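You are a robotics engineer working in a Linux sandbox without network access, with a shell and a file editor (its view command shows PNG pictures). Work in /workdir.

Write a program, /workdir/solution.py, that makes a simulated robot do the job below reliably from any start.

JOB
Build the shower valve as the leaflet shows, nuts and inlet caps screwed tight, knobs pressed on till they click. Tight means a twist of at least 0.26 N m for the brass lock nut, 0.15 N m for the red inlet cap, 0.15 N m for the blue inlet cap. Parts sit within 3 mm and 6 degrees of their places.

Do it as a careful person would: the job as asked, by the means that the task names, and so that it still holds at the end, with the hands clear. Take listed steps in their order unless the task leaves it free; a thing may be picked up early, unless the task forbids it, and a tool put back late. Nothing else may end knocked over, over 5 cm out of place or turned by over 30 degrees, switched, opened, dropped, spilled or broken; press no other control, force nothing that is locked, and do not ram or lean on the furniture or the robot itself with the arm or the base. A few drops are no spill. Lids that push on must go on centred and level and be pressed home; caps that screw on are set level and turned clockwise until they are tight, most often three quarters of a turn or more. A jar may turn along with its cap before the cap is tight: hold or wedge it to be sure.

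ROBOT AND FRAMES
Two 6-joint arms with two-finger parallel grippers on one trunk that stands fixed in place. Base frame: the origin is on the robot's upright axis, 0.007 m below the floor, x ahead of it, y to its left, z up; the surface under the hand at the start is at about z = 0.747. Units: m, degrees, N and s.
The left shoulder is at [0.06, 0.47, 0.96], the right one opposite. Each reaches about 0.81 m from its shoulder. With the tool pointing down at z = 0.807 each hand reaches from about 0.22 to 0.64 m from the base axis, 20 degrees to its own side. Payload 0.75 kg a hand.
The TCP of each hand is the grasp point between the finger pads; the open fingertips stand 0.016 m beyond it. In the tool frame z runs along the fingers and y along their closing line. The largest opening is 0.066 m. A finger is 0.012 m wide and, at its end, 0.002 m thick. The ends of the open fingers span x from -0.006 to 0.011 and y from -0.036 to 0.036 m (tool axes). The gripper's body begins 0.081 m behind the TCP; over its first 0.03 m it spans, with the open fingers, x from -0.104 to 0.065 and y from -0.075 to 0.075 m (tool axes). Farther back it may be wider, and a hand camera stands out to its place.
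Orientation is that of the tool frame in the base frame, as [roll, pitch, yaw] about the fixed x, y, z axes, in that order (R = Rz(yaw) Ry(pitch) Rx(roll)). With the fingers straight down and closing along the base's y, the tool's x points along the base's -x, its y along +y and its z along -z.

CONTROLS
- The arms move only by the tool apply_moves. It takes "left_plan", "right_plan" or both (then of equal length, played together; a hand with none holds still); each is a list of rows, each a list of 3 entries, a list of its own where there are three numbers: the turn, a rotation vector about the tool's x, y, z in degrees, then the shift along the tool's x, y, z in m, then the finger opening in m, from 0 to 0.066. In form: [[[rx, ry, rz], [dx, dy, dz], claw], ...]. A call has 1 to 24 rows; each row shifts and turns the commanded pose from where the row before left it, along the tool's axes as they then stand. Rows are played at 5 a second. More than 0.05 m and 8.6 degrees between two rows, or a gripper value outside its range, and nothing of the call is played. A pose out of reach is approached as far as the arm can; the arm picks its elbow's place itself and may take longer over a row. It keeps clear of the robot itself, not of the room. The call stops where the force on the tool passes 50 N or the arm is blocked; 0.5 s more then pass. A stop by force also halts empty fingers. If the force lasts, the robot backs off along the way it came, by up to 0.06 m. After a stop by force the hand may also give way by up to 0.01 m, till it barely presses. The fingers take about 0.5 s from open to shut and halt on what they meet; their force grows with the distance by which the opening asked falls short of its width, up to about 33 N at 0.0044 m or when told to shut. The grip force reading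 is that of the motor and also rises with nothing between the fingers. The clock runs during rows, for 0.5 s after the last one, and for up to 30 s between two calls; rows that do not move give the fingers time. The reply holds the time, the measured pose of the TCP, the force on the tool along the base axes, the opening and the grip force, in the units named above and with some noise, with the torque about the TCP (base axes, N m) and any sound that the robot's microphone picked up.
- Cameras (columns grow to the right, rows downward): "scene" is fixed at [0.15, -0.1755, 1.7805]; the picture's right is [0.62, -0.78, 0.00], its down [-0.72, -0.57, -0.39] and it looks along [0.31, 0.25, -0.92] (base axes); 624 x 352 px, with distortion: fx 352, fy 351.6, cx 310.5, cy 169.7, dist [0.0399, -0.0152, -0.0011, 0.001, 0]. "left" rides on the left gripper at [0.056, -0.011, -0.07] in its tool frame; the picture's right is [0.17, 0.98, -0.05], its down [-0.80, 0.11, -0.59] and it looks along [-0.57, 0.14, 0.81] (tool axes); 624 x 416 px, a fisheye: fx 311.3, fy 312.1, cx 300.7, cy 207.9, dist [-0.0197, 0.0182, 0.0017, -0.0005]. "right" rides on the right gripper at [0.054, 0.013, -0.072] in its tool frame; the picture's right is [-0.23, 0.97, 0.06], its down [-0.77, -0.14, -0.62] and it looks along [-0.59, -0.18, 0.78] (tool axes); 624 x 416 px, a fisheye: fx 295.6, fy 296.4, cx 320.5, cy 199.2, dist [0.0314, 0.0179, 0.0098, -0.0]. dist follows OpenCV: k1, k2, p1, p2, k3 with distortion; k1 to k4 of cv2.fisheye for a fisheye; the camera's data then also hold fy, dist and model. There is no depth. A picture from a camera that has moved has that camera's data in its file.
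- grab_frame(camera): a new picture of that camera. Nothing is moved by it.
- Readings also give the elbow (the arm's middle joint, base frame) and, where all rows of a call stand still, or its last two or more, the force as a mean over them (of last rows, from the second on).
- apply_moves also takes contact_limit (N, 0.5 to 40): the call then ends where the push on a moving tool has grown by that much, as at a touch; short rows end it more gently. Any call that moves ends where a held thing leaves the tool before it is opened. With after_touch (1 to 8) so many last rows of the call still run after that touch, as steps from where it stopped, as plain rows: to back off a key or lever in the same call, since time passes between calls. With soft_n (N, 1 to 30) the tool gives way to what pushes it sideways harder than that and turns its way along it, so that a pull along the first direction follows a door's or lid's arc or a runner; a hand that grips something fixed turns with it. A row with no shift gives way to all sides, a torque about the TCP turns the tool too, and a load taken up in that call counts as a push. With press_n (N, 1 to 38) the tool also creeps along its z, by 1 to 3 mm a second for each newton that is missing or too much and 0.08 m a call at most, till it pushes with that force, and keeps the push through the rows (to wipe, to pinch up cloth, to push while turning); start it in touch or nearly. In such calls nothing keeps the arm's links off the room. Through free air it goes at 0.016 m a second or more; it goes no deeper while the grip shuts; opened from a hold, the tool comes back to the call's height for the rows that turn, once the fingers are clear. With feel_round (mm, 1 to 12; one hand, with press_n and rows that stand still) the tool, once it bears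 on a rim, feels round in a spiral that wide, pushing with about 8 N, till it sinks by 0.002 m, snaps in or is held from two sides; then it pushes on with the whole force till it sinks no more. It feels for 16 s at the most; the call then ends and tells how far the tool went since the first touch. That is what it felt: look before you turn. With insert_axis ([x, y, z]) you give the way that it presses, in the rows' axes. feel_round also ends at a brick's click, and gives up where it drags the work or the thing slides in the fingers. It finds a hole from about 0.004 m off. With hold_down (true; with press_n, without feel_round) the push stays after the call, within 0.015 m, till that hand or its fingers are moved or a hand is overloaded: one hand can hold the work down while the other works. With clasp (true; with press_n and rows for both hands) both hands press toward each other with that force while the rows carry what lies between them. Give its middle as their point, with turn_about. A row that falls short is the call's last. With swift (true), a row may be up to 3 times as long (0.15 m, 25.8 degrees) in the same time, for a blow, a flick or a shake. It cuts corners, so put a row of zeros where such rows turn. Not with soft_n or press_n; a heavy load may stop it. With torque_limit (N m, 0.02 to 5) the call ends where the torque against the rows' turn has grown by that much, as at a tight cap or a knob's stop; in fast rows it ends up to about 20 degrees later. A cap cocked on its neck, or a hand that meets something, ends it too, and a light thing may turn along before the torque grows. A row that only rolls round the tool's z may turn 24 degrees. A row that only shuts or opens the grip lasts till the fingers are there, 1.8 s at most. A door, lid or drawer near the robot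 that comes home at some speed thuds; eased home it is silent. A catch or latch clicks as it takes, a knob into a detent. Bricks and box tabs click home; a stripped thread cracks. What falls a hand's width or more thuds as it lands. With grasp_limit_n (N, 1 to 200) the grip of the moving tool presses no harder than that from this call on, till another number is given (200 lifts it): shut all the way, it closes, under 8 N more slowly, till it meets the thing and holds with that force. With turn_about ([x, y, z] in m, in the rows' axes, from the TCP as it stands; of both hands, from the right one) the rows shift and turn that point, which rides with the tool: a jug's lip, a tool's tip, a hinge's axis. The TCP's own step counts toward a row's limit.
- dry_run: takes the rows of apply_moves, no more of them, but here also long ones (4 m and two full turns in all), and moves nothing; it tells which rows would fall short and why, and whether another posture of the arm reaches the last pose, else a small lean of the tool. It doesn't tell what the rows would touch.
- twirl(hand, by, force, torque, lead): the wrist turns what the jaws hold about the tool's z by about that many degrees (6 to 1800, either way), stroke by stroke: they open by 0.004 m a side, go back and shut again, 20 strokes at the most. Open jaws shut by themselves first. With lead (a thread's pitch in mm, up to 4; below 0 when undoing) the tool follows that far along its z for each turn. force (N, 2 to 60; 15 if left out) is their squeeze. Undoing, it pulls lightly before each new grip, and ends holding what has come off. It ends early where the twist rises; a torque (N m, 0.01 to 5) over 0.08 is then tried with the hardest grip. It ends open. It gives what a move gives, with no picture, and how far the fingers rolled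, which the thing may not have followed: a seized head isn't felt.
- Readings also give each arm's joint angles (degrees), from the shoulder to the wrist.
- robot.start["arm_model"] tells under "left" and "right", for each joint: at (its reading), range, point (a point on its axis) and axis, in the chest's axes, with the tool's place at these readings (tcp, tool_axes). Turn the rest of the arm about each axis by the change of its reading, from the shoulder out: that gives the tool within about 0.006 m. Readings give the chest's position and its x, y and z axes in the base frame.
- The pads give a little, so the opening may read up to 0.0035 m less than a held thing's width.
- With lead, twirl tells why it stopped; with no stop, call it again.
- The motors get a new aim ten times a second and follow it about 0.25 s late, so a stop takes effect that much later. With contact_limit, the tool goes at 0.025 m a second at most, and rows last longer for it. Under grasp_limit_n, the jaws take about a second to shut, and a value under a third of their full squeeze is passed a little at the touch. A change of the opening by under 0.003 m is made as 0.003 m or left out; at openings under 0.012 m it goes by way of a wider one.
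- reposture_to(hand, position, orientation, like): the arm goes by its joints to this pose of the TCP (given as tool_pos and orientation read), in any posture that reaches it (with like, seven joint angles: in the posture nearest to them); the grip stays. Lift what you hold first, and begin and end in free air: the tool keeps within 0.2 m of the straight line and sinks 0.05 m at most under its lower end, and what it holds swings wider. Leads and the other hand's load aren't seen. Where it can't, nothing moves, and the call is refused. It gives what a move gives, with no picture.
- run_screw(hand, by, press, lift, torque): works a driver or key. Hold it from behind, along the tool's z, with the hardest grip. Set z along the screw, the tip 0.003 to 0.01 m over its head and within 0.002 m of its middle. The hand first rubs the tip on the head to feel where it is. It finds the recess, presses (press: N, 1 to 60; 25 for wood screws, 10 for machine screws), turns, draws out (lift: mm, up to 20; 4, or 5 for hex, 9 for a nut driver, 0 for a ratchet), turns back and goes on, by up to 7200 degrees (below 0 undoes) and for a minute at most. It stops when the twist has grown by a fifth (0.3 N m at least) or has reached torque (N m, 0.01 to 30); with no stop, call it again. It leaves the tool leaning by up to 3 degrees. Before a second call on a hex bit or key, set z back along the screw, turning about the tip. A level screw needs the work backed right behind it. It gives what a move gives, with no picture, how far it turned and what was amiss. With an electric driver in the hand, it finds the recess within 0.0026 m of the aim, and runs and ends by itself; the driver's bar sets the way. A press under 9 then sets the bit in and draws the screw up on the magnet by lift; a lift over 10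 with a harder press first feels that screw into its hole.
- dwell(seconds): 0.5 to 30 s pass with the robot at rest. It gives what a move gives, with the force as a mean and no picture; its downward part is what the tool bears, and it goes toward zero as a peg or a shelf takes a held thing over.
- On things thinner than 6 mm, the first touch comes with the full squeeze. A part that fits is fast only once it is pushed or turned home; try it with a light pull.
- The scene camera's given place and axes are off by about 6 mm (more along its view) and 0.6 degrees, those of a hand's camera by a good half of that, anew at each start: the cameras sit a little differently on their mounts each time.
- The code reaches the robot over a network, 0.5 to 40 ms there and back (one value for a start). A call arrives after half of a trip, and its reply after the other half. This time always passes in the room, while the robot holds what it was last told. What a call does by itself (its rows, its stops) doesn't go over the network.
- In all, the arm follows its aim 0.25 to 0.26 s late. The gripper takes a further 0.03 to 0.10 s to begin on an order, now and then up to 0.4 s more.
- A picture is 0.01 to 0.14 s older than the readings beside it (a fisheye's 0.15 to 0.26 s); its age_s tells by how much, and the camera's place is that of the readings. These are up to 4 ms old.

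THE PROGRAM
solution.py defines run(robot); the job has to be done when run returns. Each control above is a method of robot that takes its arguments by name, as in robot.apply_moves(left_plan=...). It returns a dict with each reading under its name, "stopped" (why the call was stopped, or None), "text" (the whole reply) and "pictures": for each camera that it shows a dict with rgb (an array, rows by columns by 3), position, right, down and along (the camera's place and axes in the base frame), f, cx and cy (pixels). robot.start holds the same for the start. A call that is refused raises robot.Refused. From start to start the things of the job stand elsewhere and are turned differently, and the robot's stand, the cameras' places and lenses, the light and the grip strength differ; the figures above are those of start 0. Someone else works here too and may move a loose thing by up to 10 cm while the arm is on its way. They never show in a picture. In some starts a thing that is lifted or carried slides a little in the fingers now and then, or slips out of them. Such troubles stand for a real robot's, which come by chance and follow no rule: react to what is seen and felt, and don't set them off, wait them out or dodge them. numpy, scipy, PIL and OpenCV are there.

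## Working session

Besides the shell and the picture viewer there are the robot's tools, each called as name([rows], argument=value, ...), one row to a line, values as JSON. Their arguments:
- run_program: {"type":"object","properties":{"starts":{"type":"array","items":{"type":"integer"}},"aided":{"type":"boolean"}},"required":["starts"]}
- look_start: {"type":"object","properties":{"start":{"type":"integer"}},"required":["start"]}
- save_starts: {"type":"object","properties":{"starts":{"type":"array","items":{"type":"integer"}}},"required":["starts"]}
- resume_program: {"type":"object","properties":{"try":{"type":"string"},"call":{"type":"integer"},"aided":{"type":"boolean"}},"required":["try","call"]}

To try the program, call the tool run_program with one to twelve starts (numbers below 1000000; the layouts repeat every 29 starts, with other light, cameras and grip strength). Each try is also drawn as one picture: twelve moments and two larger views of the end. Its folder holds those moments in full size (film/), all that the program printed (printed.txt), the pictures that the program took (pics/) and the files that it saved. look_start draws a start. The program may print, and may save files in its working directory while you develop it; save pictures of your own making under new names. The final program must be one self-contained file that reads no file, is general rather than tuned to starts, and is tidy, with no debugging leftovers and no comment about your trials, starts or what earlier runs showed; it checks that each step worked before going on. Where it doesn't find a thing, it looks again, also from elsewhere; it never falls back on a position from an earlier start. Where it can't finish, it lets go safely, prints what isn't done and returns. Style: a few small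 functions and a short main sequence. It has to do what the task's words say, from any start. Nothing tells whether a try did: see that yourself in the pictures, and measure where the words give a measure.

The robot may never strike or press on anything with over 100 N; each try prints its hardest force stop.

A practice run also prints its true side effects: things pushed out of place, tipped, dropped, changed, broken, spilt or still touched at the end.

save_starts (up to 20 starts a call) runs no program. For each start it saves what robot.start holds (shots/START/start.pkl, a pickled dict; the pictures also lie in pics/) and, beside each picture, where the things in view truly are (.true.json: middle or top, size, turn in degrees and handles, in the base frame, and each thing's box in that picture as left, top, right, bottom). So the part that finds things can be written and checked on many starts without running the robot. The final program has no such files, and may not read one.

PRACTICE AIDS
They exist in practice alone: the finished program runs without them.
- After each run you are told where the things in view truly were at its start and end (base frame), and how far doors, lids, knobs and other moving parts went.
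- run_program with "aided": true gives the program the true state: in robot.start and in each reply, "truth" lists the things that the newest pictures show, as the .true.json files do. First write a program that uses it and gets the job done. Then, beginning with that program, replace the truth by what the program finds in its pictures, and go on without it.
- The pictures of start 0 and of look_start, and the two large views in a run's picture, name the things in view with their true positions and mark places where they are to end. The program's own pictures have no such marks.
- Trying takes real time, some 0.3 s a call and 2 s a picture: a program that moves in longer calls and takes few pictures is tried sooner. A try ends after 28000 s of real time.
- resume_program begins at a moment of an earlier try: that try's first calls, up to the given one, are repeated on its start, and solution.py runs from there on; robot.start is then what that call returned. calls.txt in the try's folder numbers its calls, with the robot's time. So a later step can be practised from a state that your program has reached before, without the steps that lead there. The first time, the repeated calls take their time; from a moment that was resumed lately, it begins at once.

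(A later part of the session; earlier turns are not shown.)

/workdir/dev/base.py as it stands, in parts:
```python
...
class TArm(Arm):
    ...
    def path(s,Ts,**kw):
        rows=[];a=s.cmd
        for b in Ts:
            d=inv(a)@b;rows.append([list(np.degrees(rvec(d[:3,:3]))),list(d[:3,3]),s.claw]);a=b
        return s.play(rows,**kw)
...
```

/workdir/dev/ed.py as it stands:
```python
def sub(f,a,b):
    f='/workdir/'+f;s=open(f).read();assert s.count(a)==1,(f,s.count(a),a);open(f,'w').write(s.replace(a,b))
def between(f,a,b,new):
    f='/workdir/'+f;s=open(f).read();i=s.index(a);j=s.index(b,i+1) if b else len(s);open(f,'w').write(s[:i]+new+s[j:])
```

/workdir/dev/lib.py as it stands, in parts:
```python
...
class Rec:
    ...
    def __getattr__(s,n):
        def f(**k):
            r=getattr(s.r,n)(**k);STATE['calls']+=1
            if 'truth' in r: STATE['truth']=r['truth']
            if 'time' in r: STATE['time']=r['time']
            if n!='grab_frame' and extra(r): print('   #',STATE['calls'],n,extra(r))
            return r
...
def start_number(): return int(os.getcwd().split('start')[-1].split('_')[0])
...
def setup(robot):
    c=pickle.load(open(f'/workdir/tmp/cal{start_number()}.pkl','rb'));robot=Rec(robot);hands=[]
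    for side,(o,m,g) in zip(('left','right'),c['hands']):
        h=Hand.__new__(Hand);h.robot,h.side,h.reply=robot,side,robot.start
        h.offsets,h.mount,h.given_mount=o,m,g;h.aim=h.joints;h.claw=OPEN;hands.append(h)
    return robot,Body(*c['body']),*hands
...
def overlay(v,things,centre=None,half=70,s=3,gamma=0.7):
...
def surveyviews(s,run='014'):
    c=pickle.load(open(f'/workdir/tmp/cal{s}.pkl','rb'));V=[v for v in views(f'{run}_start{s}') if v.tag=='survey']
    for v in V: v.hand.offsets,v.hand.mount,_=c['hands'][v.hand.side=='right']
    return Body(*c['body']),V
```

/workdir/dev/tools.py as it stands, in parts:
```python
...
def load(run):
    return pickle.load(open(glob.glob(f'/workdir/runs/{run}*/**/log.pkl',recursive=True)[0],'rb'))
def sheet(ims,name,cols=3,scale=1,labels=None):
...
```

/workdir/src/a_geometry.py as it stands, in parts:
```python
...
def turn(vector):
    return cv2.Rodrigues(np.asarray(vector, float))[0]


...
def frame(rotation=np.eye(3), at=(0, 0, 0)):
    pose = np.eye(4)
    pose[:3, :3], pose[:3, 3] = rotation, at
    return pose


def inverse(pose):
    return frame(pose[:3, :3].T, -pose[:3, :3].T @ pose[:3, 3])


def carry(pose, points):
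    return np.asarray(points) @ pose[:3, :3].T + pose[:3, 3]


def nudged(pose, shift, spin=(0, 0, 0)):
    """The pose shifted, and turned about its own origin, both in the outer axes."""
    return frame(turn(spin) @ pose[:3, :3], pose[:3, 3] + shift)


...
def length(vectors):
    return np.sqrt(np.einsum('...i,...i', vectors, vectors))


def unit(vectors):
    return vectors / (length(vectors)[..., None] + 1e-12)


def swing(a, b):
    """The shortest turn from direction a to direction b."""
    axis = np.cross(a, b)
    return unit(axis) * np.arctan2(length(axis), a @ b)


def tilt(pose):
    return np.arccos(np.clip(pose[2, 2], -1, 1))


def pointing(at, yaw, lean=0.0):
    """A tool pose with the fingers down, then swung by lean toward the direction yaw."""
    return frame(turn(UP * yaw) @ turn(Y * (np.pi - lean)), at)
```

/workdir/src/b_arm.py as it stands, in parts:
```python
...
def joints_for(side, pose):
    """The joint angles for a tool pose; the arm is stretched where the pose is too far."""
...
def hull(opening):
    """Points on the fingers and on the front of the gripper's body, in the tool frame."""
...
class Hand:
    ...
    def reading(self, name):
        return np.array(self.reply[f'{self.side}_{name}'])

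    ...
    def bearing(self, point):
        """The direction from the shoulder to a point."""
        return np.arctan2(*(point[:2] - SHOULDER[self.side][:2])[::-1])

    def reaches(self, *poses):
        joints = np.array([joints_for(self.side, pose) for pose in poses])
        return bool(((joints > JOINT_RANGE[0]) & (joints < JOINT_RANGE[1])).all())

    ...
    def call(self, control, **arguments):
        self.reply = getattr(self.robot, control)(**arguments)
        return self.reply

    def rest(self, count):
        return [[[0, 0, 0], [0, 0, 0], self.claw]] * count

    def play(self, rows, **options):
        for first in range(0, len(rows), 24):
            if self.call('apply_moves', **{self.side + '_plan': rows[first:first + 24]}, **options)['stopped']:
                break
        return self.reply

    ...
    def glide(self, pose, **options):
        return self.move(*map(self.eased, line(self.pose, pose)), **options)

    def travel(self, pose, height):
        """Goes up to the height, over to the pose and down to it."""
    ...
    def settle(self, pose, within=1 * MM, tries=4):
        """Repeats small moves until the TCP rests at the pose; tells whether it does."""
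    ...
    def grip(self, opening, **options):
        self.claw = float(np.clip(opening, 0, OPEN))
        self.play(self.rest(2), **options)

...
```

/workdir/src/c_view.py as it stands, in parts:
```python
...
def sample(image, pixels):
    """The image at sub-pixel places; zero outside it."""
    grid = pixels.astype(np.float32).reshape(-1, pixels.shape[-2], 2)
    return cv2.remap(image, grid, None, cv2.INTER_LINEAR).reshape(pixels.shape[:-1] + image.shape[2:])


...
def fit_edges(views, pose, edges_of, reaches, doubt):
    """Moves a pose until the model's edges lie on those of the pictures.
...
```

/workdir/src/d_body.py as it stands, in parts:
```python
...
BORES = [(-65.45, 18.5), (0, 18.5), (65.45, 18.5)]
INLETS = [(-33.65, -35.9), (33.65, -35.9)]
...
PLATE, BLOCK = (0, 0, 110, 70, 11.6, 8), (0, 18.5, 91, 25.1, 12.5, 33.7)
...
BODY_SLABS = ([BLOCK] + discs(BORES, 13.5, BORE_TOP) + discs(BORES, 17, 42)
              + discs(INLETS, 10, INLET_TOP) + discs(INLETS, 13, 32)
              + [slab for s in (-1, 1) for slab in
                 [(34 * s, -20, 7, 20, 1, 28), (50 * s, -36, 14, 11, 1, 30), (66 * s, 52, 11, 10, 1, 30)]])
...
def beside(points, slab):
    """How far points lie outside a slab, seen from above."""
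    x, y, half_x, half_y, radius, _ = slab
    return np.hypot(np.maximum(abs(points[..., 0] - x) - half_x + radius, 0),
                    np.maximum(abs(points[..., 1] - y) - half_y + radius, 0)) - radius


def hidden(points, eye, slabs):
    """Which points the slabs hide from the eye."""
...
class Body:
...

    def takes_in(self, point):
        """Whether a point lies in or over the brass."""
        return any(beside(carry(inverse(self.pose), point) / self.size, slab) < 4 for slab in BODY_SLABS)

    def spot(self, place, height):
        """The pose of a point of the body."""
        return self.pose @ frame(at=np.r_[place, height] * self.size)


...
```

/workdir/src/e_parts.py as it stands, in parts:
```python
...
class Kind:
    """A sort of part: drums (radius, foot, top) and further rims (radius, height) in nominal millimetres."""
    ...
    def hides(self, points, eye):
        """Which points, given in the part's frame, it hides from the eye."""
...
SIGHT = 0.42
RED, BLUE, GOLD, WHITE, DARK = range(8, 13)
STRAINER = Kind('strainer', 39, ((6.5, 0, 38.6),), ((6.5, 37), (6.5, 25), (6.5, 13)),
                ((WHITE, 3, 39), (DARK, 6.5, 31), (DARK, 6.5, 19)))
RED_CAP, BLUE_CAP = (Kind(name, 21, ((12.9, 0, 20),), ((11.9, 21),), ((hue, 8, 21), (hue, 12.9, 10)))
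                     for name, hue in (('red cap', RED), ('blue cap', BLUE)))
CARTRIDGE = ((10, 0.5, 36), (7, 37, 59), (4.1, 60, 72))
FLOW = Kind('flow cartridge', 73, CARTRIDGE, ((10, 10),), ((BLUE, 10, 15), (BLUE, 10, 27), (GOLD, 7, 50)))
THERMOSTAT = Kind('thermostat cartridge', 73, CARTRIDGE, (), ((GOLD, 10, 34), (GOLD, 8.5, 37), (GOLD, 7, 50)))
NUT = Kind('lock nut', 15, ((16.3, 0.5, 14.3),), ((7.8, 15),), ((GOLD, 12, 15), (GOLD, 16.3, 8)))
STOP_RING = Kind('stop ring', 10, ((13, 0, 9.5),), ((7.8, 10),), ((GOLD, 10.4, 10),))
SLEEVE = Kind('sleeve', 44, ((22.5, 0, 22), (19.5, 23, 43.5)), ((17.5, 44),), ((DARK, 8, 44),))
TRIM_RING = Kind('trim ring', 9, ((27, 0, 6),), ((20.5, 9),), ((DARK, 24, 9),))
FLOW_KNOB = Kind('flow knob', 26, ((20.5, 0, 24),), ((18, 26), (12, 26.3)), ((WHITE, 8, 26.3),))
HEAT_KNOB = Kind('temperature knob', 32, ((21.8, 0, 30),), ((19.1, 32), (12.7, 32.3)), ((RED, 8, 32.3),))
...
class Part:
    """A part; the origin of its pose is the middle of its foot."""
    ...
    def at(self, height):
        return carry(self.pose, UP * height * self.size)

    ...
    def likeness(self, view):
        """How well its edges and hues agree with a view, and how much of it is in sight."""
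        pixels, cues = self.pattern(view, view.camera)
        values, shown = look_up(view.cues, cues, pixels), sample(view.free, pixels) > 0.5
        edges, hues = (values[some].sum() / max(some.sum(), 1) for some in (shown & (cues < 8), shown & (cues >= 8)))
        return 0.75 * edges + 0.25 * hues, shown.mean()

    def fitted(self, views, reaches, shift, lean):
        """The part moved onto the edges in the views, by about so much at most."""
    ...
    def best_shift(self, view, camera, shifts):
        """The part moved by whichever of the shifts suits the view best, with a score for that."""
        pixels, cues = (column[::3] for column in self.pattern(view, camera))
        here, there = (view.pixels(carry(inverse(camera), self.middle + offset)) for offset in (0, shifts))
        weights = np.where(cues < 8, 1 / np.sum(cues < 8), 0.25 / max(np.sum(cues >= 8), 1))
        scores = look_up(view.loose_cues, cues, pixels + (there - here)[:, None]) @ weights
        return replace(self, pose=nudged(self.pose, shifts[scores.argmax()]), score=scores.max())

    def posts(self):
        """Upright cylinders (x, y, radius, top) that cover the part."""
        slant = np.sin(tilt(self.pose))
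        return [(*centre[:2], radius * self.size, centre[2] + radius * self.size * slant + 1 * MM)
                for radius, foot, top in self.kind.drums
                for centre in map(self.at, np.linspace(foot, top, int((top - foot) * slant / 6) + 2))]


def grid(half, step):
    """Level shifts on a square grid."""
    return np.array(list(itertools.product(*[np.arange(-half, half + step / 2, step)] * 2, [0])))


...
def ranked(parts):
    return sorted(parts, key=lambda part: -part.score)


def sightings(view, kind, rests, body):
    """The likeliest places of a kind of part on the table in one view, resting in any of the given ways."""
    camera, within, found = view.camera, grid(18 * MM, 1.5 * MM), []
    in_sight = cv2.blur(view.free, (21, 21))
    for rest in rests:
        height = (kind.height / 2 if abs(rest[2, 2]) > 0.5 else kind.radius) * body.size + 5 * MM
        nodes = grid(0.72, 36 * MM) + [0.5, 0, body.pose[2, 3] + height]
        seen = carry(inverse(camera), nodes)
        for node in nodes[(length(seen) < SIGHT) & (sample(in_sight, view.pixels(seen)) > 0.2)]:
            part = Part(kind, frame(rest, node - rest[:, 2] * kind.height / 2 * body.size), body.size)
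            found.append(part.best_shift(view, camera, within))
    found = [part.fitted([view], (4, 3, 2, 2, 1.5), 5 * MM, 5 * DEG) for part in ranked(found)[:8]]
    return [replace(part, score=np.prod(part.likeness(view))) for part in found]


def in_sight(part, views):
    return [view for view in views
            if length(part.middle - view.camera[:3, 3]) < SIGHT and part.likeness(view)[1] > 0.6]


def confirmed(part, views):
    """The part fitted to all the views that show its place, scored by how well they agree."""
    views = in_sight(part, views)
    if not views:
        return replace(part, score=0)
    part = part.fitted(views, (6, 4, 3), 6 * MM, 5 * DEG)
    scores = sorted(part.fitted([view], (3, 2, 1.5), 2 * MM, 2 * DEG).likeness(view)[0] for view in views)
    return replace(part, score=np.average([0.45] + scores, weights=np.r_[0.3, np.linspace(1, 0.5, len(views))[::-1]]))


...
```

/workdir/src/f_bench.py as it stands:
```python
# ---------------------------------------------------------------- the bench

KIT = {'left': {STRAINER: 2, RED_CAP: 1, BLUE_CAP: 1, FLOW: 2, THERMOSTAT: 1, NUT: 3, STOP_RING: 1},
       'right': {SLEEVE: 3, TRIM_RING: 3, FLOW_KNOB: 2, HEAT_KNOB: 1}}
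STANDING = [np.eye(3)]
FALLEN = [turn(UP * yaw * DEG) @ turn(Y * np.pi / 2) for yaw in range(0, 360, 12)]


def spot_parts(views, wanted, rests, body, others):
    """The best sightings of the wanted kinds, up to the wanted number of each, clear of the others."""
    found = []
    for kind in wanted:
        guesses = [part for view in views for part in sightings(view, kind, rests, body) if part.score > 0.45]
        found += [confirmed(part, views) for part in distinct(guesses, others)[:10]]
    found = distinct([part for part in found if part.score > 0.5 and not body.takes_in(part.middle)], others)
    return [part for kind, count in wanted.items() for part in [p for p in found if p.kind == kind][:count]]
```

View /workdir/tmp/a.png

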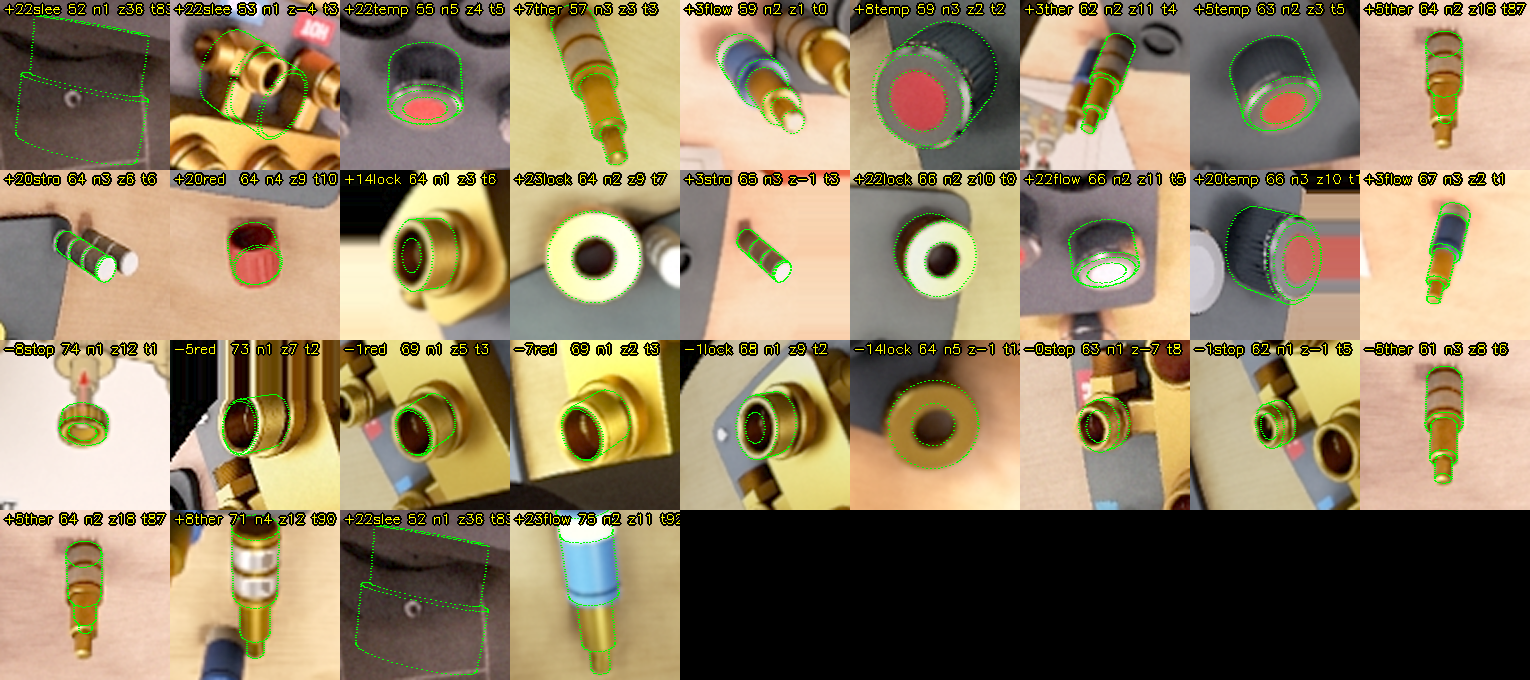

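```bash
cd /workdir; python3 - <<'E'
import sys;sys.path.insert(0,'dev')
from ed import *
between('src/d_body.py','    def takes_in(','    def spot(','''    def hides(self, point, eye):
        point, eye = carry(inverse(self.pose), [point, eye]) / self.size
        return hidden(point[None], eye, self.slabs)[0]

''')
f='src/e_parts.py'
between(f,'def in_sight','    if not views','''def in_sight(part, views, body):
    return [view for view in views if length(part.middle - view.camera[:3, 3]) < SIGHT
            and not body.hides(part.middle, view.camera[:3, 3]) and part.likeness(view)[1] > 0.6]


def confirmed(part, views, body):
    """The part fitted to all the views that show its place, scored by how well they agree."""
    views = in_sight(part, views, body)
''')
sub(f,"Kind(name, 21, ((12.9, 0, 20),), ((11.9, 21),), ((hue, 8, 21), (hue, 12.9, 10)))","Kind(name, 21.6, ((13.3, 0, 20.6),), ((12.2, 21.6),), ((hue, 8, 21.6), (hue, 13.3, 10)))")
sub(f,"    in_sight = cv2.blur","    free = cv2.blur");sub(f,"sample(in_sight,","sample(free,")
sub(f,'''    def posts(self):''','''    def refound(self, view, span, lean):
        """The part's best fit in a close view, searched within span of its place."""
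        camera = view.camera
        ray = unit(self.middle - camera[:3, 3])
        guesses = [self.best_shift(view, camera, grid(span, 0.5 * MM) + ray * depth * MM) for depth in (-4, 0, 4)]
        fits = [guess.fitted([view], (6, 4, 3, 2, 2, 1.5), 3 * MM, lean) for guess in guesses]
        return ranked([replace(fit, score=fit.likeness(view)[0]) for fit in fits])[0]

    def posts(self):''')
f='src/f_bench.py'
sub(f,"confirmed(part, views)","confirmed(part, views, body)");sub(f," and not body.takes_in(part.middle)","")
E
cat >> src/f_bench.py <<'E'
class Bench:
    """The hands, the body and what is known of the parts."""

    def __init__(self, hands, body):
        self.hands, self.body, self.loose, self.mounted = hands, body, [], []

    @property
    def table(self):
        return self.body.pose[2, 3]

    def clearance(self, points, *ignored):
        """How far the points stay from the body and the parts, when they come down from above."""
        points = points[points[:, 2] < self.table + 0.16]
        local = carry(inverse(self.body.pose), points) / self.body.size
        gaps = [np.maximum(beside(local, slab), local[:, 2] - slab[5]) * self.body.size
                for slab in BODY_SLABS + [PLATE]]
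        posts = np.array([post for part in self.loose + self.mounted if part not in ignored for post in part.posts()])
        if len(posts):
            gaps += list(np.maximum(length(points[:, :2] - posts[:, None, :2]) - posts[:, 2:3],
                                    points[:, 2] - posts[:, 3:]))
        return np.min(gaps, initial=0.1)

    def refit_body(self, view):
        doubt = [5 * MM] * 3 + [0.3 * DEG] * 2 + [2 * DEG]
        pose, share, _ = fit_edges([view], self.body.pose, self.body.edges, (12, 9, 7, 5, 4, 3, 2, 1.5), doubt)
        if share > 0.45:
            self.body.pose = pose
        return share


E
cat > src/g_handling.py <<'E'
# ---------------------------------------------------------------- handling

GRIP_HEIGHT = {STRAINER: 33, RED_CAP: 12, BLUE_CAP: 12, FLOW: 50, THERMOSTAT: 50, NUT: 8, STOP_RING: 5.5, SLEEVE: 34,
               TRIM_RING: 4, FLOW_KNOB: 14, HEAT_KNOB: 18}


@dataclass(frozen=True)
class Grip:
    """How the fingers hold a part: round its axis, leaning against it, and how high on it."""
    yaw: float
    lean: float
    height: float

    def tool(self, part):
        contact = np.array([np.clip(3 + 8 * self.lean, 0, 7), 0, 13]) * MM
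        place = frame(turn(swing(UP, part.pose[:3, 2])), part.at(self.height))
        return place @ pointing(np.zeros(3), self.yaw, self.lean) @ frame(at=-contact)

    def width(self, part):
        return 2 * part.size * min(radius for radius, foot, _ in part.kind.drums if foot < self.height)

    def opening(self, part):
        return round(min(OPEN, self.width(part) + 11 * MM), 3)


def grip_cost(bench, hand, part, grip, *ignored):
    """What speaks against a grip: being out of reach, near the joints' ends or near other things."""
    pose = grip.tool(part)
    if not hand.reaches(pose, nudged(pose, UP * 0.045)):
        return np.inf
    joints = joints_for(hand.side, pose)
    cramped = np.maximum(0, 1 - np.minimum(joints - JOINT_RANGE[0], JOINT_RANGE[1] - joints) / (15 * DEG)) ** 2
    room = bench.clearance(carry(pose, hull(grip.opening(part))), part, *ignored)
    return cramped.sum() + 0.1 * abs(joints[[3, 5]]).sum() + 3 * max(0, 1 - room / (12 * MM)) ** 2


def best_grip(bench, hand, part, lean, *ignored):
    grips = [Grip(hand.bearing(part.middle) + yaw * DEG, lean, GRIP_HEIGHT[part.kind]) for yaw in range(-160, 161, 10)]
    return min(((grip_cost(bench, hand, part, grip, *ignored), grip) for grip in grips), key=lambda pair: pair[0])


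def plan(bench, hand, part, goal, *ignored):
    """The cost and the two grips of the best way to take a part and set it at a goal."""
    best = np.inf, None, None
    for lean in np.array(sorted(range(-20, 60, 4), key=abs)) * DEG:
        if 2 * abs(lean) < best[0]:
            (taking, first), (setting, last) = (best_grip(bench, hand, at, lean, part, *ignored) for at in (part, goal))
            best = min(best, (2 * abs(lean) + taking + setting, first, last), key=lambda way: way[0])
    return best


E
cat > dev/exp.py <<'E'
from lib import *
U=np.array([MM,MM,MM,DEG,DEG,DEG])
KINDS={k.name:k for s in KIT.values() for k in s}
def park(h):
    s=1 if h.side=='left' else -1
    h.claw=OPEN;h.travel(pointing([0.3,0.42*s,1.0],0),0.95)
def save(B,name):
    pickle.dump((B.body.pose,[[(p.kind.name,p.pose) for p in ps] for ps in (B.loose,B.mounted)]),open(f'/workdir/tmp/state{start_number()}_{name}.pkl','wb'));print('saved',name,STATE['calls'])
def begin(robot,name):
    robot,body,L,R=setup(robot);B=Bench((L,R),body)
    body.pose,ps=pickle.load(open(f'/workdir/tmp/state{start_number()}_{name}.pkl','rb'))
    B.loose,B.mounted=[[Part(KINDS[n],p,body.size) for n,p in q] for q in ps]
    return B,L,R
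PICS=[]
def snap(v,things,**k):
    PICS.append(overlay(v,things,**dict(dict(half=100,s=1.25),**k)));sheet(PICS,'a',cols=6)
def refit(v,p,span,lean):
    q=p.refound(v,span*MM,lean*DEG);print('  fit',v.index,(gap(q.pose,p.pose)/U)[:5].round(1),round(q.score,2));assert q.score>0.4;p.pose=q.pose
def pick(B,h,p,g,force=200):
    h.claw=OPEN
    h.travel(nudged(g.tool(p),UP*(p.kind.height-g.height+30)*MM),B.table+0.15);v=h.look(p.kind.name);refit(v,p,12,1);snap(v,[p])
    h.claw=g.opening(p)
    h.settle(nudged(g.tool(p),UP*8*MM),2*MM);ok=h.settle(g.tool(p));h.grip(0,grasp_limit_n=force);print('  shut',ok,gap(h.pose,g.tool(p))[:3]/MM,h.reading('width'),round(g.width(p),4))
    held=inverse(h.pose)@p.pose
    h.glide(nudged(h.pose,UP*0.04));v=h.look(p.kind.name);p.pose=v.tool@held;refit(v,p,3,3);snap(v,[p])
    B.loose.remove(p)
    return inverse(v.tool)@p.pose
def toolfor(h,held,goal,g):
    t=g.tool(goal);t=nudged(t,0,swing((t@held)[:3,2],goal.pose[:3,2]));return nudged(t,goal.pose[:3,3]-(t@held)[:3,3])
class Job:
    def __init__(s,B,h,kind,place,z,force=200,lean=None):
        s.B,s.h,s.kind,s.place=B,h,kind,place
        s.stack=[p for p in B.mounted if length((p.middle-s.goal(0).middle)[:2])<0.01]
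        (c,g1,s.g),s.p=min([(plan(B,h,p,s.goal(z),*s.stack),p) for p in B.loose if p.kind==kind],key=lambda a:a[0][0])
        print(kind.name,'cost',round(c,2),'lean',round(g1.lean/DEG),'yaws',round((g1.yaw-h.bearing(s.p.middle))/DEG),round((s.g.yaw-h.bearing(s.goal(0).middle))/DEG))
        s.held=pick(B,h,s.p,g1,force)
    def goal(s,z): return Part(s.kind,s.B.body.spot(s.place,z),s.B.body.size)
    def tool(s,z): return toolfor(s.h,s.held,s.goal(z),s.g)
    def over(s,z):
        s.h.travel(s.tool(z),s.B.table+0.145+s.g.height*MM);s.look()
    def look(s):
        v=s.h.look(s.kind.name);b=s.B.body.pose;sh=s.B.refit_body(v);print('  body',(gap(s.B.body.pose,b)/U).round(1),round(sh,2))
        s.p.pose=v.tool@s.held;refit(v,s.p,2,2);s.held=inverse(v.tool)@s.p.pose;snap(v,[s.p,s.B.body])
    def rel(s,tag=''):
        h=s.h;print('  rel',tag,'#%d'%STATE['calls'],(gap(h.pose@s.held,s.goal(0).pose)[:3]/s.B.body.size).round(1),'F',h.reading('wrist_force'),'Mz',h.reading('moment')[2],'w',h.reading('width'))
    def down(s,*zs):
        for z in zs: s.h.glide(s.tool(z),step=0.004);s.rel(z)
    def feel(s,n=6,w=4):
        s.h.play(s.h.rest(2),press_n=n,feel_round=w,insert_axis=list(-s.h.pose[2,:3]));s.h.aim=s.h.joints;s.rel('feel')
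    def leave(s):
        h=s.h;s.p.pose=h.pose@s.held;h.grip(s.g.opening(s.p));h.glide(nudged(h.pose,UP*(s.kind.height-s.g.height+25)*MM));h.grip(OPEN)
        v=h.look(s.kind.name);s.B.refit_body(v);s.p.pose=s.p.refound(v,4*MM,2*DEG).pose;snap(v,[s.p,s.B.body]);s.B.mounted.append(s.p)
        print('  sits',(gap(s.p.pose,s.goal(0).pose)[:3]/s.B.body.size).round(1),round(tilt(s.p.pose)/DEG,1))
E
cd dev; python3 - <<'E'
from exp import *
s=0;body,V=surveyviews(s);P=spot_parts(V[:6],KIT['left'],STANDING,body,[])+spot_parts(V[6:],KIT['right'],STANDING,body,[])
pickle.dump((body.pose,[[(p.kind.name,p.pose) for p in P],[]]),open(f'/workdir/tmp/state{s}_a.pkl','wb'));print(len(P))
E
sed -i "s/print('   #',STATE\['calls'\],n,extra(r))/print('   #',STATE['calls'],' | '.join(extra(r)).replace('; the commanded pose is now the measured one','*'))/" lib.py
cat > ../solution.py <<'E'
import sys
sys.path.insert(0,'/workdir/dev')
from exp import *
def run(robot):
    B,L,R=begin(robot,'a')
    for place in INLETS:
        j=Job(B,L,STRAINER,place,13.5,15);j.over(56);j.down(48,44,40);j.feel();j.leave()
    save(B,'b')
    for k,place in zip((FLOW,THERMOSTAT,FLOW),BORES):
        j=Job(B,L,k,place,20);j.over(70);j.down(63,59,55);j.feel();j.leave()
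    save(B,'c')
E
```

```text
20
```

resume_program(try="014_start0", call=114)

```text
start 0: the program ran to its end; ended at 345 s after 117 calls; force stops 0; side effects: none; picture: runs/016_start0/film.png
truly, at the start (base frame, m): shower valve body middle [0.425, 0.056, 0.775], turned -16.0 degrees; flow cartridge middle [0.682, 0.405, 0.784], turned -157.0 degrees; chrome sleeve middle [0.416, -0.236, 0.778], turned 49.0 degrees; trim ring middle [0.357, -0.177, 0.76], turned -148.0 degrees; thermostat cartridge middle [0.635, 0.36, 0.792], turned -172.0 degrees; chrome sleeve middle [0.642, -0.321, 0.769], turned 0.0 degrees; trim ring middle [0.314, -0.253, 0.76], turned -167.0 degrees; flow cartridge middle [0.657, 0.249, 0.784], turned -14.0 degrees; chrome sleeve middle [0.49, -0.384, 0.778], turned 104.0 degrees; trim ring middle [0.3, -0.323, 0.76], turned -73.0 degrees; temperature stop ring middle [0.417, 0.398, 0.761], turned -18.0 degrees; inlet strainer middle [0.465, 0.261, 0.775], turned 91.0 degrees; inlet strainer middle [0.486, 0.364, 0.775], turned 51.0 degrees; brass lock nut middle [0.441, 0.307, 0.763], turned 52.0 degrees; flow knob middle [0.47, -0.185, 0.769], turned 83.0 degrees; brass lock nut middle [0.4, 0.243, 0.763], turned -112.0 degrees
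truly, at the end (base frame, m): shower valve body middle [0.425, 0.057, 0.775], turned -16.0 degrees; flow cartridge middle [0.37, 0.091, 0.832], turned 159.0 degrees; chrome sleeve middle [0.416, -0.236, 0.778], turned 49.0 degrees; trim ring middle [0.357, -0.177, 0.76], turned -148.0 degrees; thermostat cartridge middle [0.431, 0.074, 0.814], turned 149.0 degrees; chrome sleeve middle [0.642, -0.321, 0.769], turned 0.0 degrees; trim ring middle [0.314, -0.253, 0.76], turned -167.0 degrees; flow cartridge middle [0.494, 0.055, 0.828], turned -36.0 degrees; chrome sleeve middle [0.49, -0.384, 0.778], turned 104.0 degrees; trim ring middle [0.3, -0.323, 0.76], turned -73.0 degrees; inlet strainer middle [0.383, 0.032, 0.78], turned 44.0 degrees; inlet strainer middle [0.447, 0.014, 0.78], turned 15.0 degrees; brass lock nut middle [0.44, 0.308, 0.763], turned 53.0 degrees; flow knob middle [0.47, -0.185, 0.769], turned 83.0 degrees; brass lock nut middle [0.399, 0.244, 0.763], turned -111.0 degrees; temperature knob middle [0.551, -0.187, 0.772], turned -110.0 degrees
 Mz 0.02 w 0.0116
  rel 40 #40 [ 1.  -1.6 44.8] F [-1.8  3.2  1.3] Mz -0.03 w 0.0116
   # 41 the left tool went since the first touch: [0.0004, 0.0006, -0.0095] | stopped in row 2 (left hand): it sank and bears again, or is held from two sides*
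  rel feel #41 [ 3.7 -3.8 32.4] F [-4.1  5.8  0.6] Mz 0.01 w 0.0116
  sits [ 0.4  0.2 37. ] 1.9
saved b 46
flow cartridge cost 0.75 lean 16 yaws 0 0
  fit 8 [-1.5  0.8  2.5 -0.2 -1.5] 0.77
  shut True [ 0.78 -0.65  0.29] 0.0135 0.0139
  fit 9 [ 0.7  0.  -1.5  1.  -0.2] 0.77
  body [-0.9 -0.4  0.3  0.2 -0.3  0.1] 0.68
  fit 10 [-0.1 -0.1 -0.3  0.2  0.3] 0.73
  rel 63 #60 [ 1.   1.8 63.3] F [ 0.3 -0.3  1.4] Mz 0.01 w 0.0135
  rel 59 #61 [-0.3 -1.3 58.5] F [ 1.2 -1.6  1.5] Mz -0.02 w 0.0135
  rel 55 #62 [ 0.4 -0.7 56.6] F [-1.3  0.5  7.1] Mz -0.01 w 0.0135
   # 63 the left tool went since the first touch: [0.0007, 0.0003, -0.0056] | stopped in row 2 (left hand): it sank and bears again, or is held from two sides*
  rel feel #63 [ 1.4 -0.9 50.7] F [-0.3  0.4  4.1] Mz 0.04 w 0.0135
  sits [-0.7  0.9 53.8] 0.7
thermostat cartridge cost 0.28 lean 4 yaws 0 0
  fit 12 [-2.2  2.3  3.4  0.4 -0.9] 0.73
  shut True [ 0.62 -0.67  0.33] 0.0135 0.0139
  fit 13 [ 0.4 -0.5 -0.4  0.6 -0.7] 0.69
  body [-0.2  0.3  0.4  0.1 -0.1 -0.1] 0.74
  fit 14 [ 0.1  0.2 -0.5  0.3  0.3] 0.7
  rel 63 #84 [-0.5  0.4 62.7] F [ 4.  -4.2 -1.2] Mz -0.01 w 0.0135
  rel 59 #85 [ 0.7 -0.3 59. ] F [-1.2  0.9  0.8] Mz -0.01 w 0.0135
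  rel 55 #86 [ 1.  -0.4 56.8] F [ 0.7 -0.6  2.3] Mz 0.02 w 0.0135
   # 87 the left tool went since the first touch: [-0.0023, 0.0023, -0.0206] | stopped in row 2 (left hand): it sank and bears again, or is held from two sides*
  rel feel #87 [-0.3  0.6 34. ] F [-0.2  1.4  2.2] Mz 0.0 w 0.0138
  sits [-2.   1.8 38.1] 0.6
flow cartridge cost 0.85 lean 20 yaws 0 0
  fit 16 [-1.3  1.2  2.9 -0.2 -1. ] 0.73
  shut True [-0.75  0.24 -0.74] 0.0135 0.0139
  fit 17 [ 0.1 -0.4 -2.  -0.2 -0.4] 0.76
  body [-0.1  0.1 -0.3  0.  -0.1  0.1] 0.69
  fit 18 [-0.2  0.1  0.5 -0.3 -0.4] 0.73
  rel 63 #109 [ 0.9  0.3 62.8] F [0.8 0.1 1.8] Mz 0.01 w 0.0135
  rel 59 #110 [-0.4  0.9 56.9] F [-1.3  2.1  0.9] Mz -0.01 w 0.0135
  rel 55 #111 [ 0.3 -0.2 55.1] F [ 2.  -0.8  7. ] Mz -0.03 w 0.0135
   # 112 the left tool went since the first touch: [-0.0004, 0.0, -0.0072] | stopped in row 2 (left hand): it sank and bears again, or is held from two sides*
  rel feel #112 [ 0.5 -0.8 47.9] F [-1.1  1.  -2.5] Mz -0.01 w 0.0135
  sits [-0.9  1.2 49.3] 1.1
saved c 117
```

View /workdir/tmp/a.png

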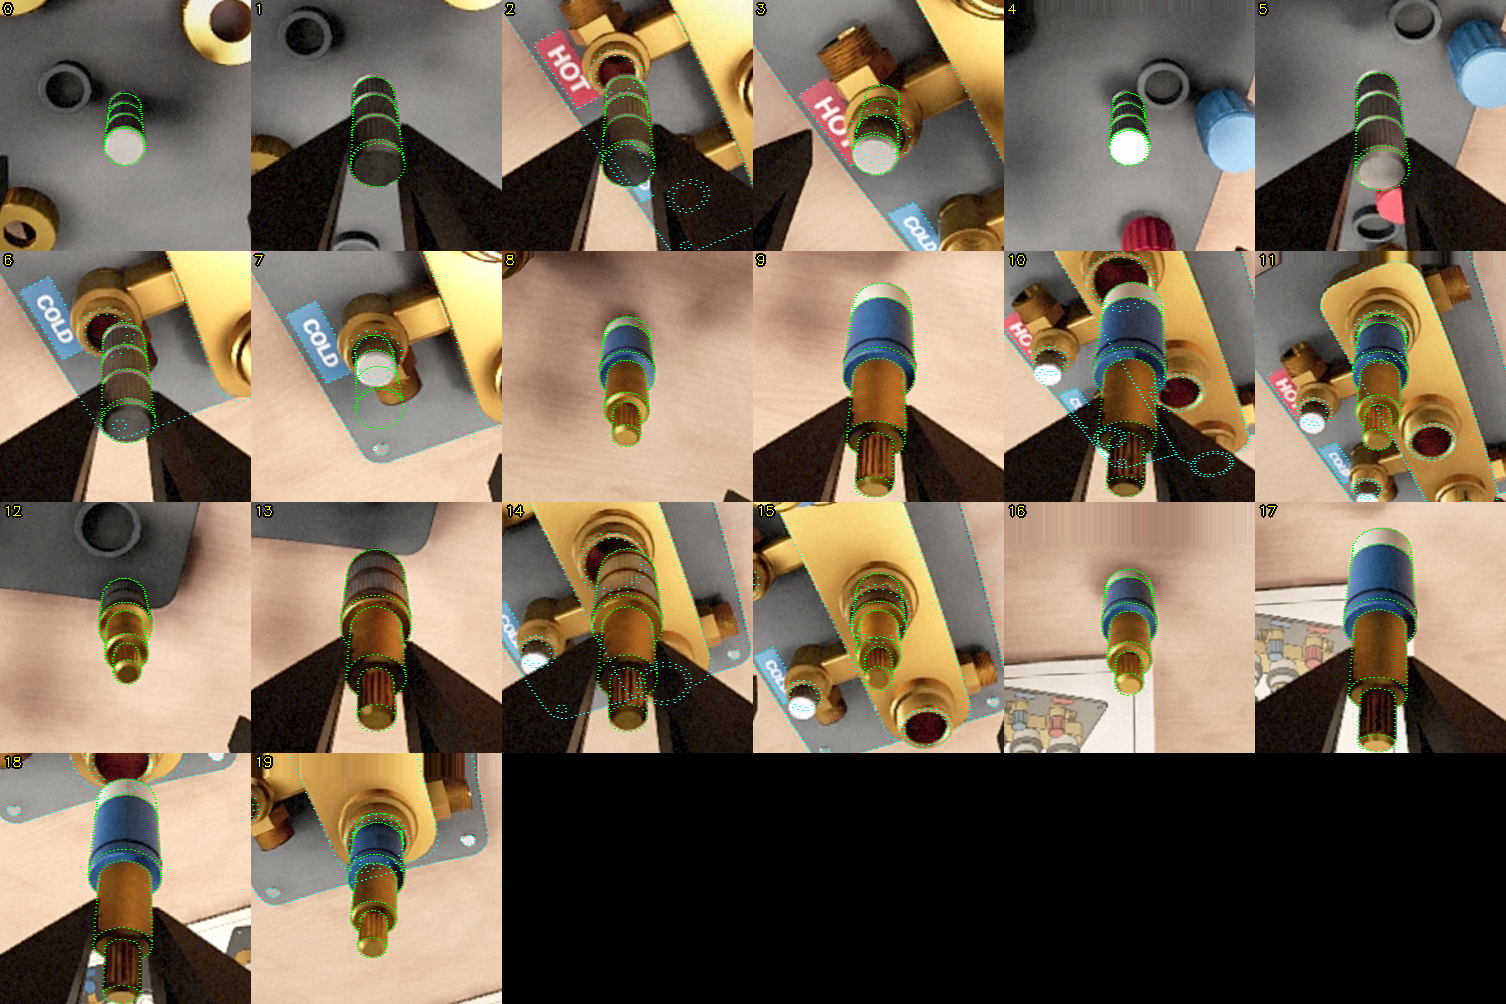

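```bash
cd /workdir; python3 - <<'E'
import sys;sys.path.insert(0,'dev')
from ed import *
sub('src/e_parts.py',"((10, 0.5, 36), (7, 37, 59), (4.1, 60, 72))","((10.2, 0.5, 36.6), (7.15, 37.6, 60), (4.2, 61, 72.5))")
sub('src/e_parts.py',"((10, 10),), ((BLUE, 10, 15), (BLUE, 10, 27), (GOLD, 7, 50))","((10.2, 10),), ((BLUE, 10.2, 15), (BLUE, 10.2, 27), (GOLD, 7.2, 50))")
sub('src/e_parts.py',"((GOLD, 10, 34), (GOLD, 8.5, 37), (GOLD, 7, 50))","((GOLD, 10.2, 34), (GOLD, 8.7, 37), (GOLD, 7.2, 50))")
E
cat > solution.py <<'E'
import sys
sys.path.insert(0,'/workdir/dev')
from exp import *
def run(robot):
    B,L,R=begin(robot,'b')
    for k,place,n in zip((FLOW,THERMOSTAT,FLOW),BORES,(14,20,28)):
        j=Job(B,L,k,place,20);j.over(70);j.down(61,55);j.feel(n);j.feel(28,1);j.leave()
    save(B,'c')
    j=Job(B,L,NUT,BORES[0],45);j.over(100);j.down(90,82,75,68,60,52);j.feel(8);j.look()
    pickle.dump((j.held,j.g),open('/workdir/tmp/j.pkl','wb'));save(B,'d')
    L.call('twirl',hand='left',by=720,force=20,torque=0.35,lead=1.5);L.aim=L.joints;j.rel('twirl');j.leave()
E
```

```text
(no output)
```

resume_program(try="016_start0", call=160)

```text
start 0: the program ran to its end; ended at 483 s after 103 calls; force stops 0; side effects: none; picture: runs/017_start0/film.png
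truly, at the start (base frame, m): shower valve body middle [0.425, 0.056, 0.775], turned -16.0 degrees; flow cartridge middle [0.682, 0.405, 0.784], turned -157.0 degrees; chrome sleeve middle [0.416, -0.236, 0.778], turned 49.0 degrees; trim ring middle [0.357, -0.177, 0.76], turned -148.0 degrees; thermostat cartridge middle [0.635, 0.36, 0.792], turned -172.0 degrees; chrome sleeve middle [0.642, -0.321, 0.769], turned 0.0 degrees; trim ring middle [0.314, -0.253, 0.76], turned -167.0 degrees; flow cartridge middle [0.657, 0.249, 0.784], turned -14.0 degrees; chrome sleeve middle [0.49, -0.384, 0.778], turned 104.0 degrees; trim ring middle [0.3, -0.323, 0.76], turned -73.0 degrees; temperature stop ring middle [0.417, 0.398, 0.761], turned -18.0 degrees; inlet strainer middle [0.465, 0.261, 0.775], turned 91.0 degrees; inlet strainer middle [0.486, 0.364, 0.775], turned 51.0 degrees; brass lock nut middle [0.441, 0.307, 0.763], turned 52.0 degrees; flow knob middle [0.47, -0.185, 0.769], turned 83.0 degrees; brass lock nut middle [0.4, 0.243, 0.763], turned -112.0 degrees
truly, at the end (base frame, m): shower valve body middle [0.424, 0.057, 0.775], turned -17.0 degrees; flow cartridge middle [0.367, 0.093, 0.802], turned 159.0 degrees; chrome sleeve middle [0.416, -0.236, 0.778], turned 49.0 degrees; trim ring middle [0.357, -0.177, 0.76], turned -148.0 degrees; thermostat cartridge middle [0.431, 0.073, 0.824], turned 149.0 degrees; chrome sleeve middle [0.642, -0.321, 0.769], turned 0.0 degrees; trim ring middle [0.314, -0.253, 0.76], turned -167.0 degrees; flow cartridge middle [0.494, 0.054, 0.828], turned -23.0 degrees; chrome sleeve middle [0.49, -0.384, 0.778], turned 104.0 degrees; trim ring middle [0.3, -0.323, 0.76], turned -73.0 degrees; temperature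 stop ring middle [0.417, 0.399, 0.761], turned -18.0 degrees; inlet strainer middle [0.383, 0.032, 0.78], turned 44.0 degrees; inlet strainer middle [0.447, 0.014, 0.78], turned 15.0 degrees; brass lock nut middle [0.367, 0.093, 0.804], turned -123.0 degrees; flow knob middle [0.47, -0.185, 0.769], turned 83.0 degrees; brass lock nut middle [0.399, 0.244, 0.763], turned -111.0 degrees
.  -0.1 -0.8] 0.66
  body [ 0.   0.1 -0.2 -0.   0.  -0.1] 0.73
  fit 6 [ 0.3  0.2 -1.   0.6  0.3] 0.69
  rel 61 #43 [-0.5  1.5 58.8] F [ 0.9 -1.5  0.7] Mz 0.0 w 0.0135
  rel 55 #44 [-0.3  1.6 55.3] F [-0.8  0.3  0.7] Mz -0.03 w 0.0135
   # 45 the left tool went since the first touch: [0.0003, -0.0016, -0.0067] | stopped in row 2 (left hand): it sank and bears again, or is held from two sides*
  rel feel #45 [ 1.8 -2.3 43.7] F [-2.2  1.8  6. ] Mz 0.0 w 0.0138
   # 46 the left tool went since the first touch: [0.0001, -0.0001, -0.0016]
  rel feel #46 [ 2.8 -3.1 42.2] F [-6.6  7.5 12.4] Mz 0.03 w 0.0138
  sits [ 1.3 -0.7 45. ] 1.7
flow cartridge cost 0.88 lean 20 yaws 0 10
  fit 8 [-0.5  0.8  0.7 -0.4 -1.2] 0.74
  shut True [-0.22 -0.25 -0.99] 0.0138 0.0142
  fit 9 [ 0.5  0.4 -1.   0.9 -0.8] 0.74
  body [ 0.   0.3 -0.9  0.1 -0.3  0.1] 0.69
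  fit 10 [ 0.  -0.1  0.2 -0.3 -0.3] 0.73
  rel 61 #68 [-1.5  0.  61.8] F [ 0.4 -0.5  0.2] Mz 0.0 w 0.0135
  rel 55 #69 [-1.4  0.5 56.6] F [-3.5  4.5  1.7] Mz -0.02 w 0.0135
   # 70 the left tool went since the first touch: [0.0022, -0.0016, -0.0074] | stopped in row 2 (left hand): it sank and bears again, or is held from two sides*
  rel feel #70 [ 5.5 -3.2 46.7] F [-3.4  3.5  5.6] Mz 0.04 w 0.0135
   # 71 the left tool went since the first touch: [0.0001, -0.0003, -0.0011]
  rel feel #71 [ 6.7 -4.6 45.6] F [-6.3  3.2 11.6] Mz 0.07 w 0.0138
  sits [ 3.8 -2.3 48. ] 4.0
saved c 76
lock nut cost 0.35 lean 0 yaws 0 0
  fit 12 [-1.7  0.9  2.1  0.2  0.3] 0.88
  shut True [ 0.33  0.79 -0.33] 0.0316 0.0324
  fit 13 [ 0.1  0.6 -0.4 -1.  -0.6] 0.85
  body [-0.7 -0.7  1.  -0.1 -0.  -0.2] 0.69
  fit 14 [ 0.1  0.1 -0.3  2.3 -0.4] 0.74
  rel 90 #89 [-2.3  0.9 86.4] F [ 3.5 -4.4 -1.4] Mz 0.03 w 0.0316
  rel 82 #90 [ 0.1 -0.2 84.9] F [ 0.8 -1.1  1.5] Mz 0.02 w 0.0316
  rel 75 #91 [-0.9  1.  74.3] F [-0.6  0.6  1.1] Mz 0.03 w 0.0316
  rel 68 #92 [ 0.2  0.1 68.4] F [-0.1 -0.1  2.1] Mz -0.02 w 0.0316
  rel 60 #93 [-0.1  0.2 61. ] F [ 0.5 -1.5  0.7] Mz -0.02 w 0.0316
  rel 52 #94 [-0.8  0.6 52.3] F [-2.8  3.5  4. ] Mz -0.02 w 0.0316
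   # 95 the left tool went since the first touch: [-0.0005, 0.0012, -0.0004]
  rel feel #95 [-1.   1.  51.7] F [-1.  -8.3  9.4] Mz -0.01 w 0.0316
  body [-1.   0.5  0.  -0.1 -0.1 -0. ] 0.64
  fit 15 [-0.4  1.2  1.1  4.   2. ] 0.56
saved d 97
   # 98 fingers rolled: 150.0 | strokes: 2 | stopped: the grip shut on nothing
  rel twirl #98 [-0.1 -0.4 65.4] F [-2.1  3.   0.1] Mz 0.04 w 0.0138
  sits [-0.6  1.1 66.6] 4.1
```

```bash
cd /workdir; head -24 runs/017_start0/printed.txt | grep -v "fit\|body"
```

```text
flow cartridge cost 0.75 lean 16 yaws 0 0
  shut False [ 1.03  0.19 -3.1 ] 0.0135 0.0142
  rel 61 #19 [-0.6 -0.7 61.1] F [0.2 0.5 1.6] Mz -0.03 w 0.0135
  rel 55 #20 [-0.7 -0.6 54.8] F [0.9 0.9 3.4] Mz -0.02 w 0.0135
   # 21 the left tool went since the first touch: [0.0, 0.0001, -0.0303] | stopped in row 2 (left hand): it sank and bears again, or is held from two sides*
  rel feel #21 [ 1.  -0.8 19.3] F [-4.   3.5  8.9] Mz 0.01 w 0.0135
   # 22 the left tool went since the first touch: [0.0001, 0.0001, -0.0001]
  rel feel #22 [ 1.5 -1.2 19.2] F [-4.4  3.   7.5] Mz 0.08 w 0.0135
  sits [-0.9  1.8 22. ] 0.6
thermostat cartridge cost 0.28 lean 4 yaws 0 0
  shut True [0.71 0.52 0.39] 0.0135 0.0142
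  rel 61 #43 [-0.5  1.5 58.8] F [ 0.9 -1.5  0.7] Mz 0.0 w 0.0135
  rel 55 #44 [-0.3  1.6 55.3] F [-0.8  0.3  0.7] Mz -0.03 w 0.0135
   # 45 the left tool went since the first touch: [0.0003, -0.0016, -0.0067] | stopped in row 2 (left hand): it sank and bears again, or is held from two sides*
  rel feel #45 [ 1.8 -2.3 43.7] F [-2.2  1.8  6. ] Mz 0.0 w 0.0138
   # 46 the left tool went since the first touch: [0.0001, -0.0001, -0.0016]
```

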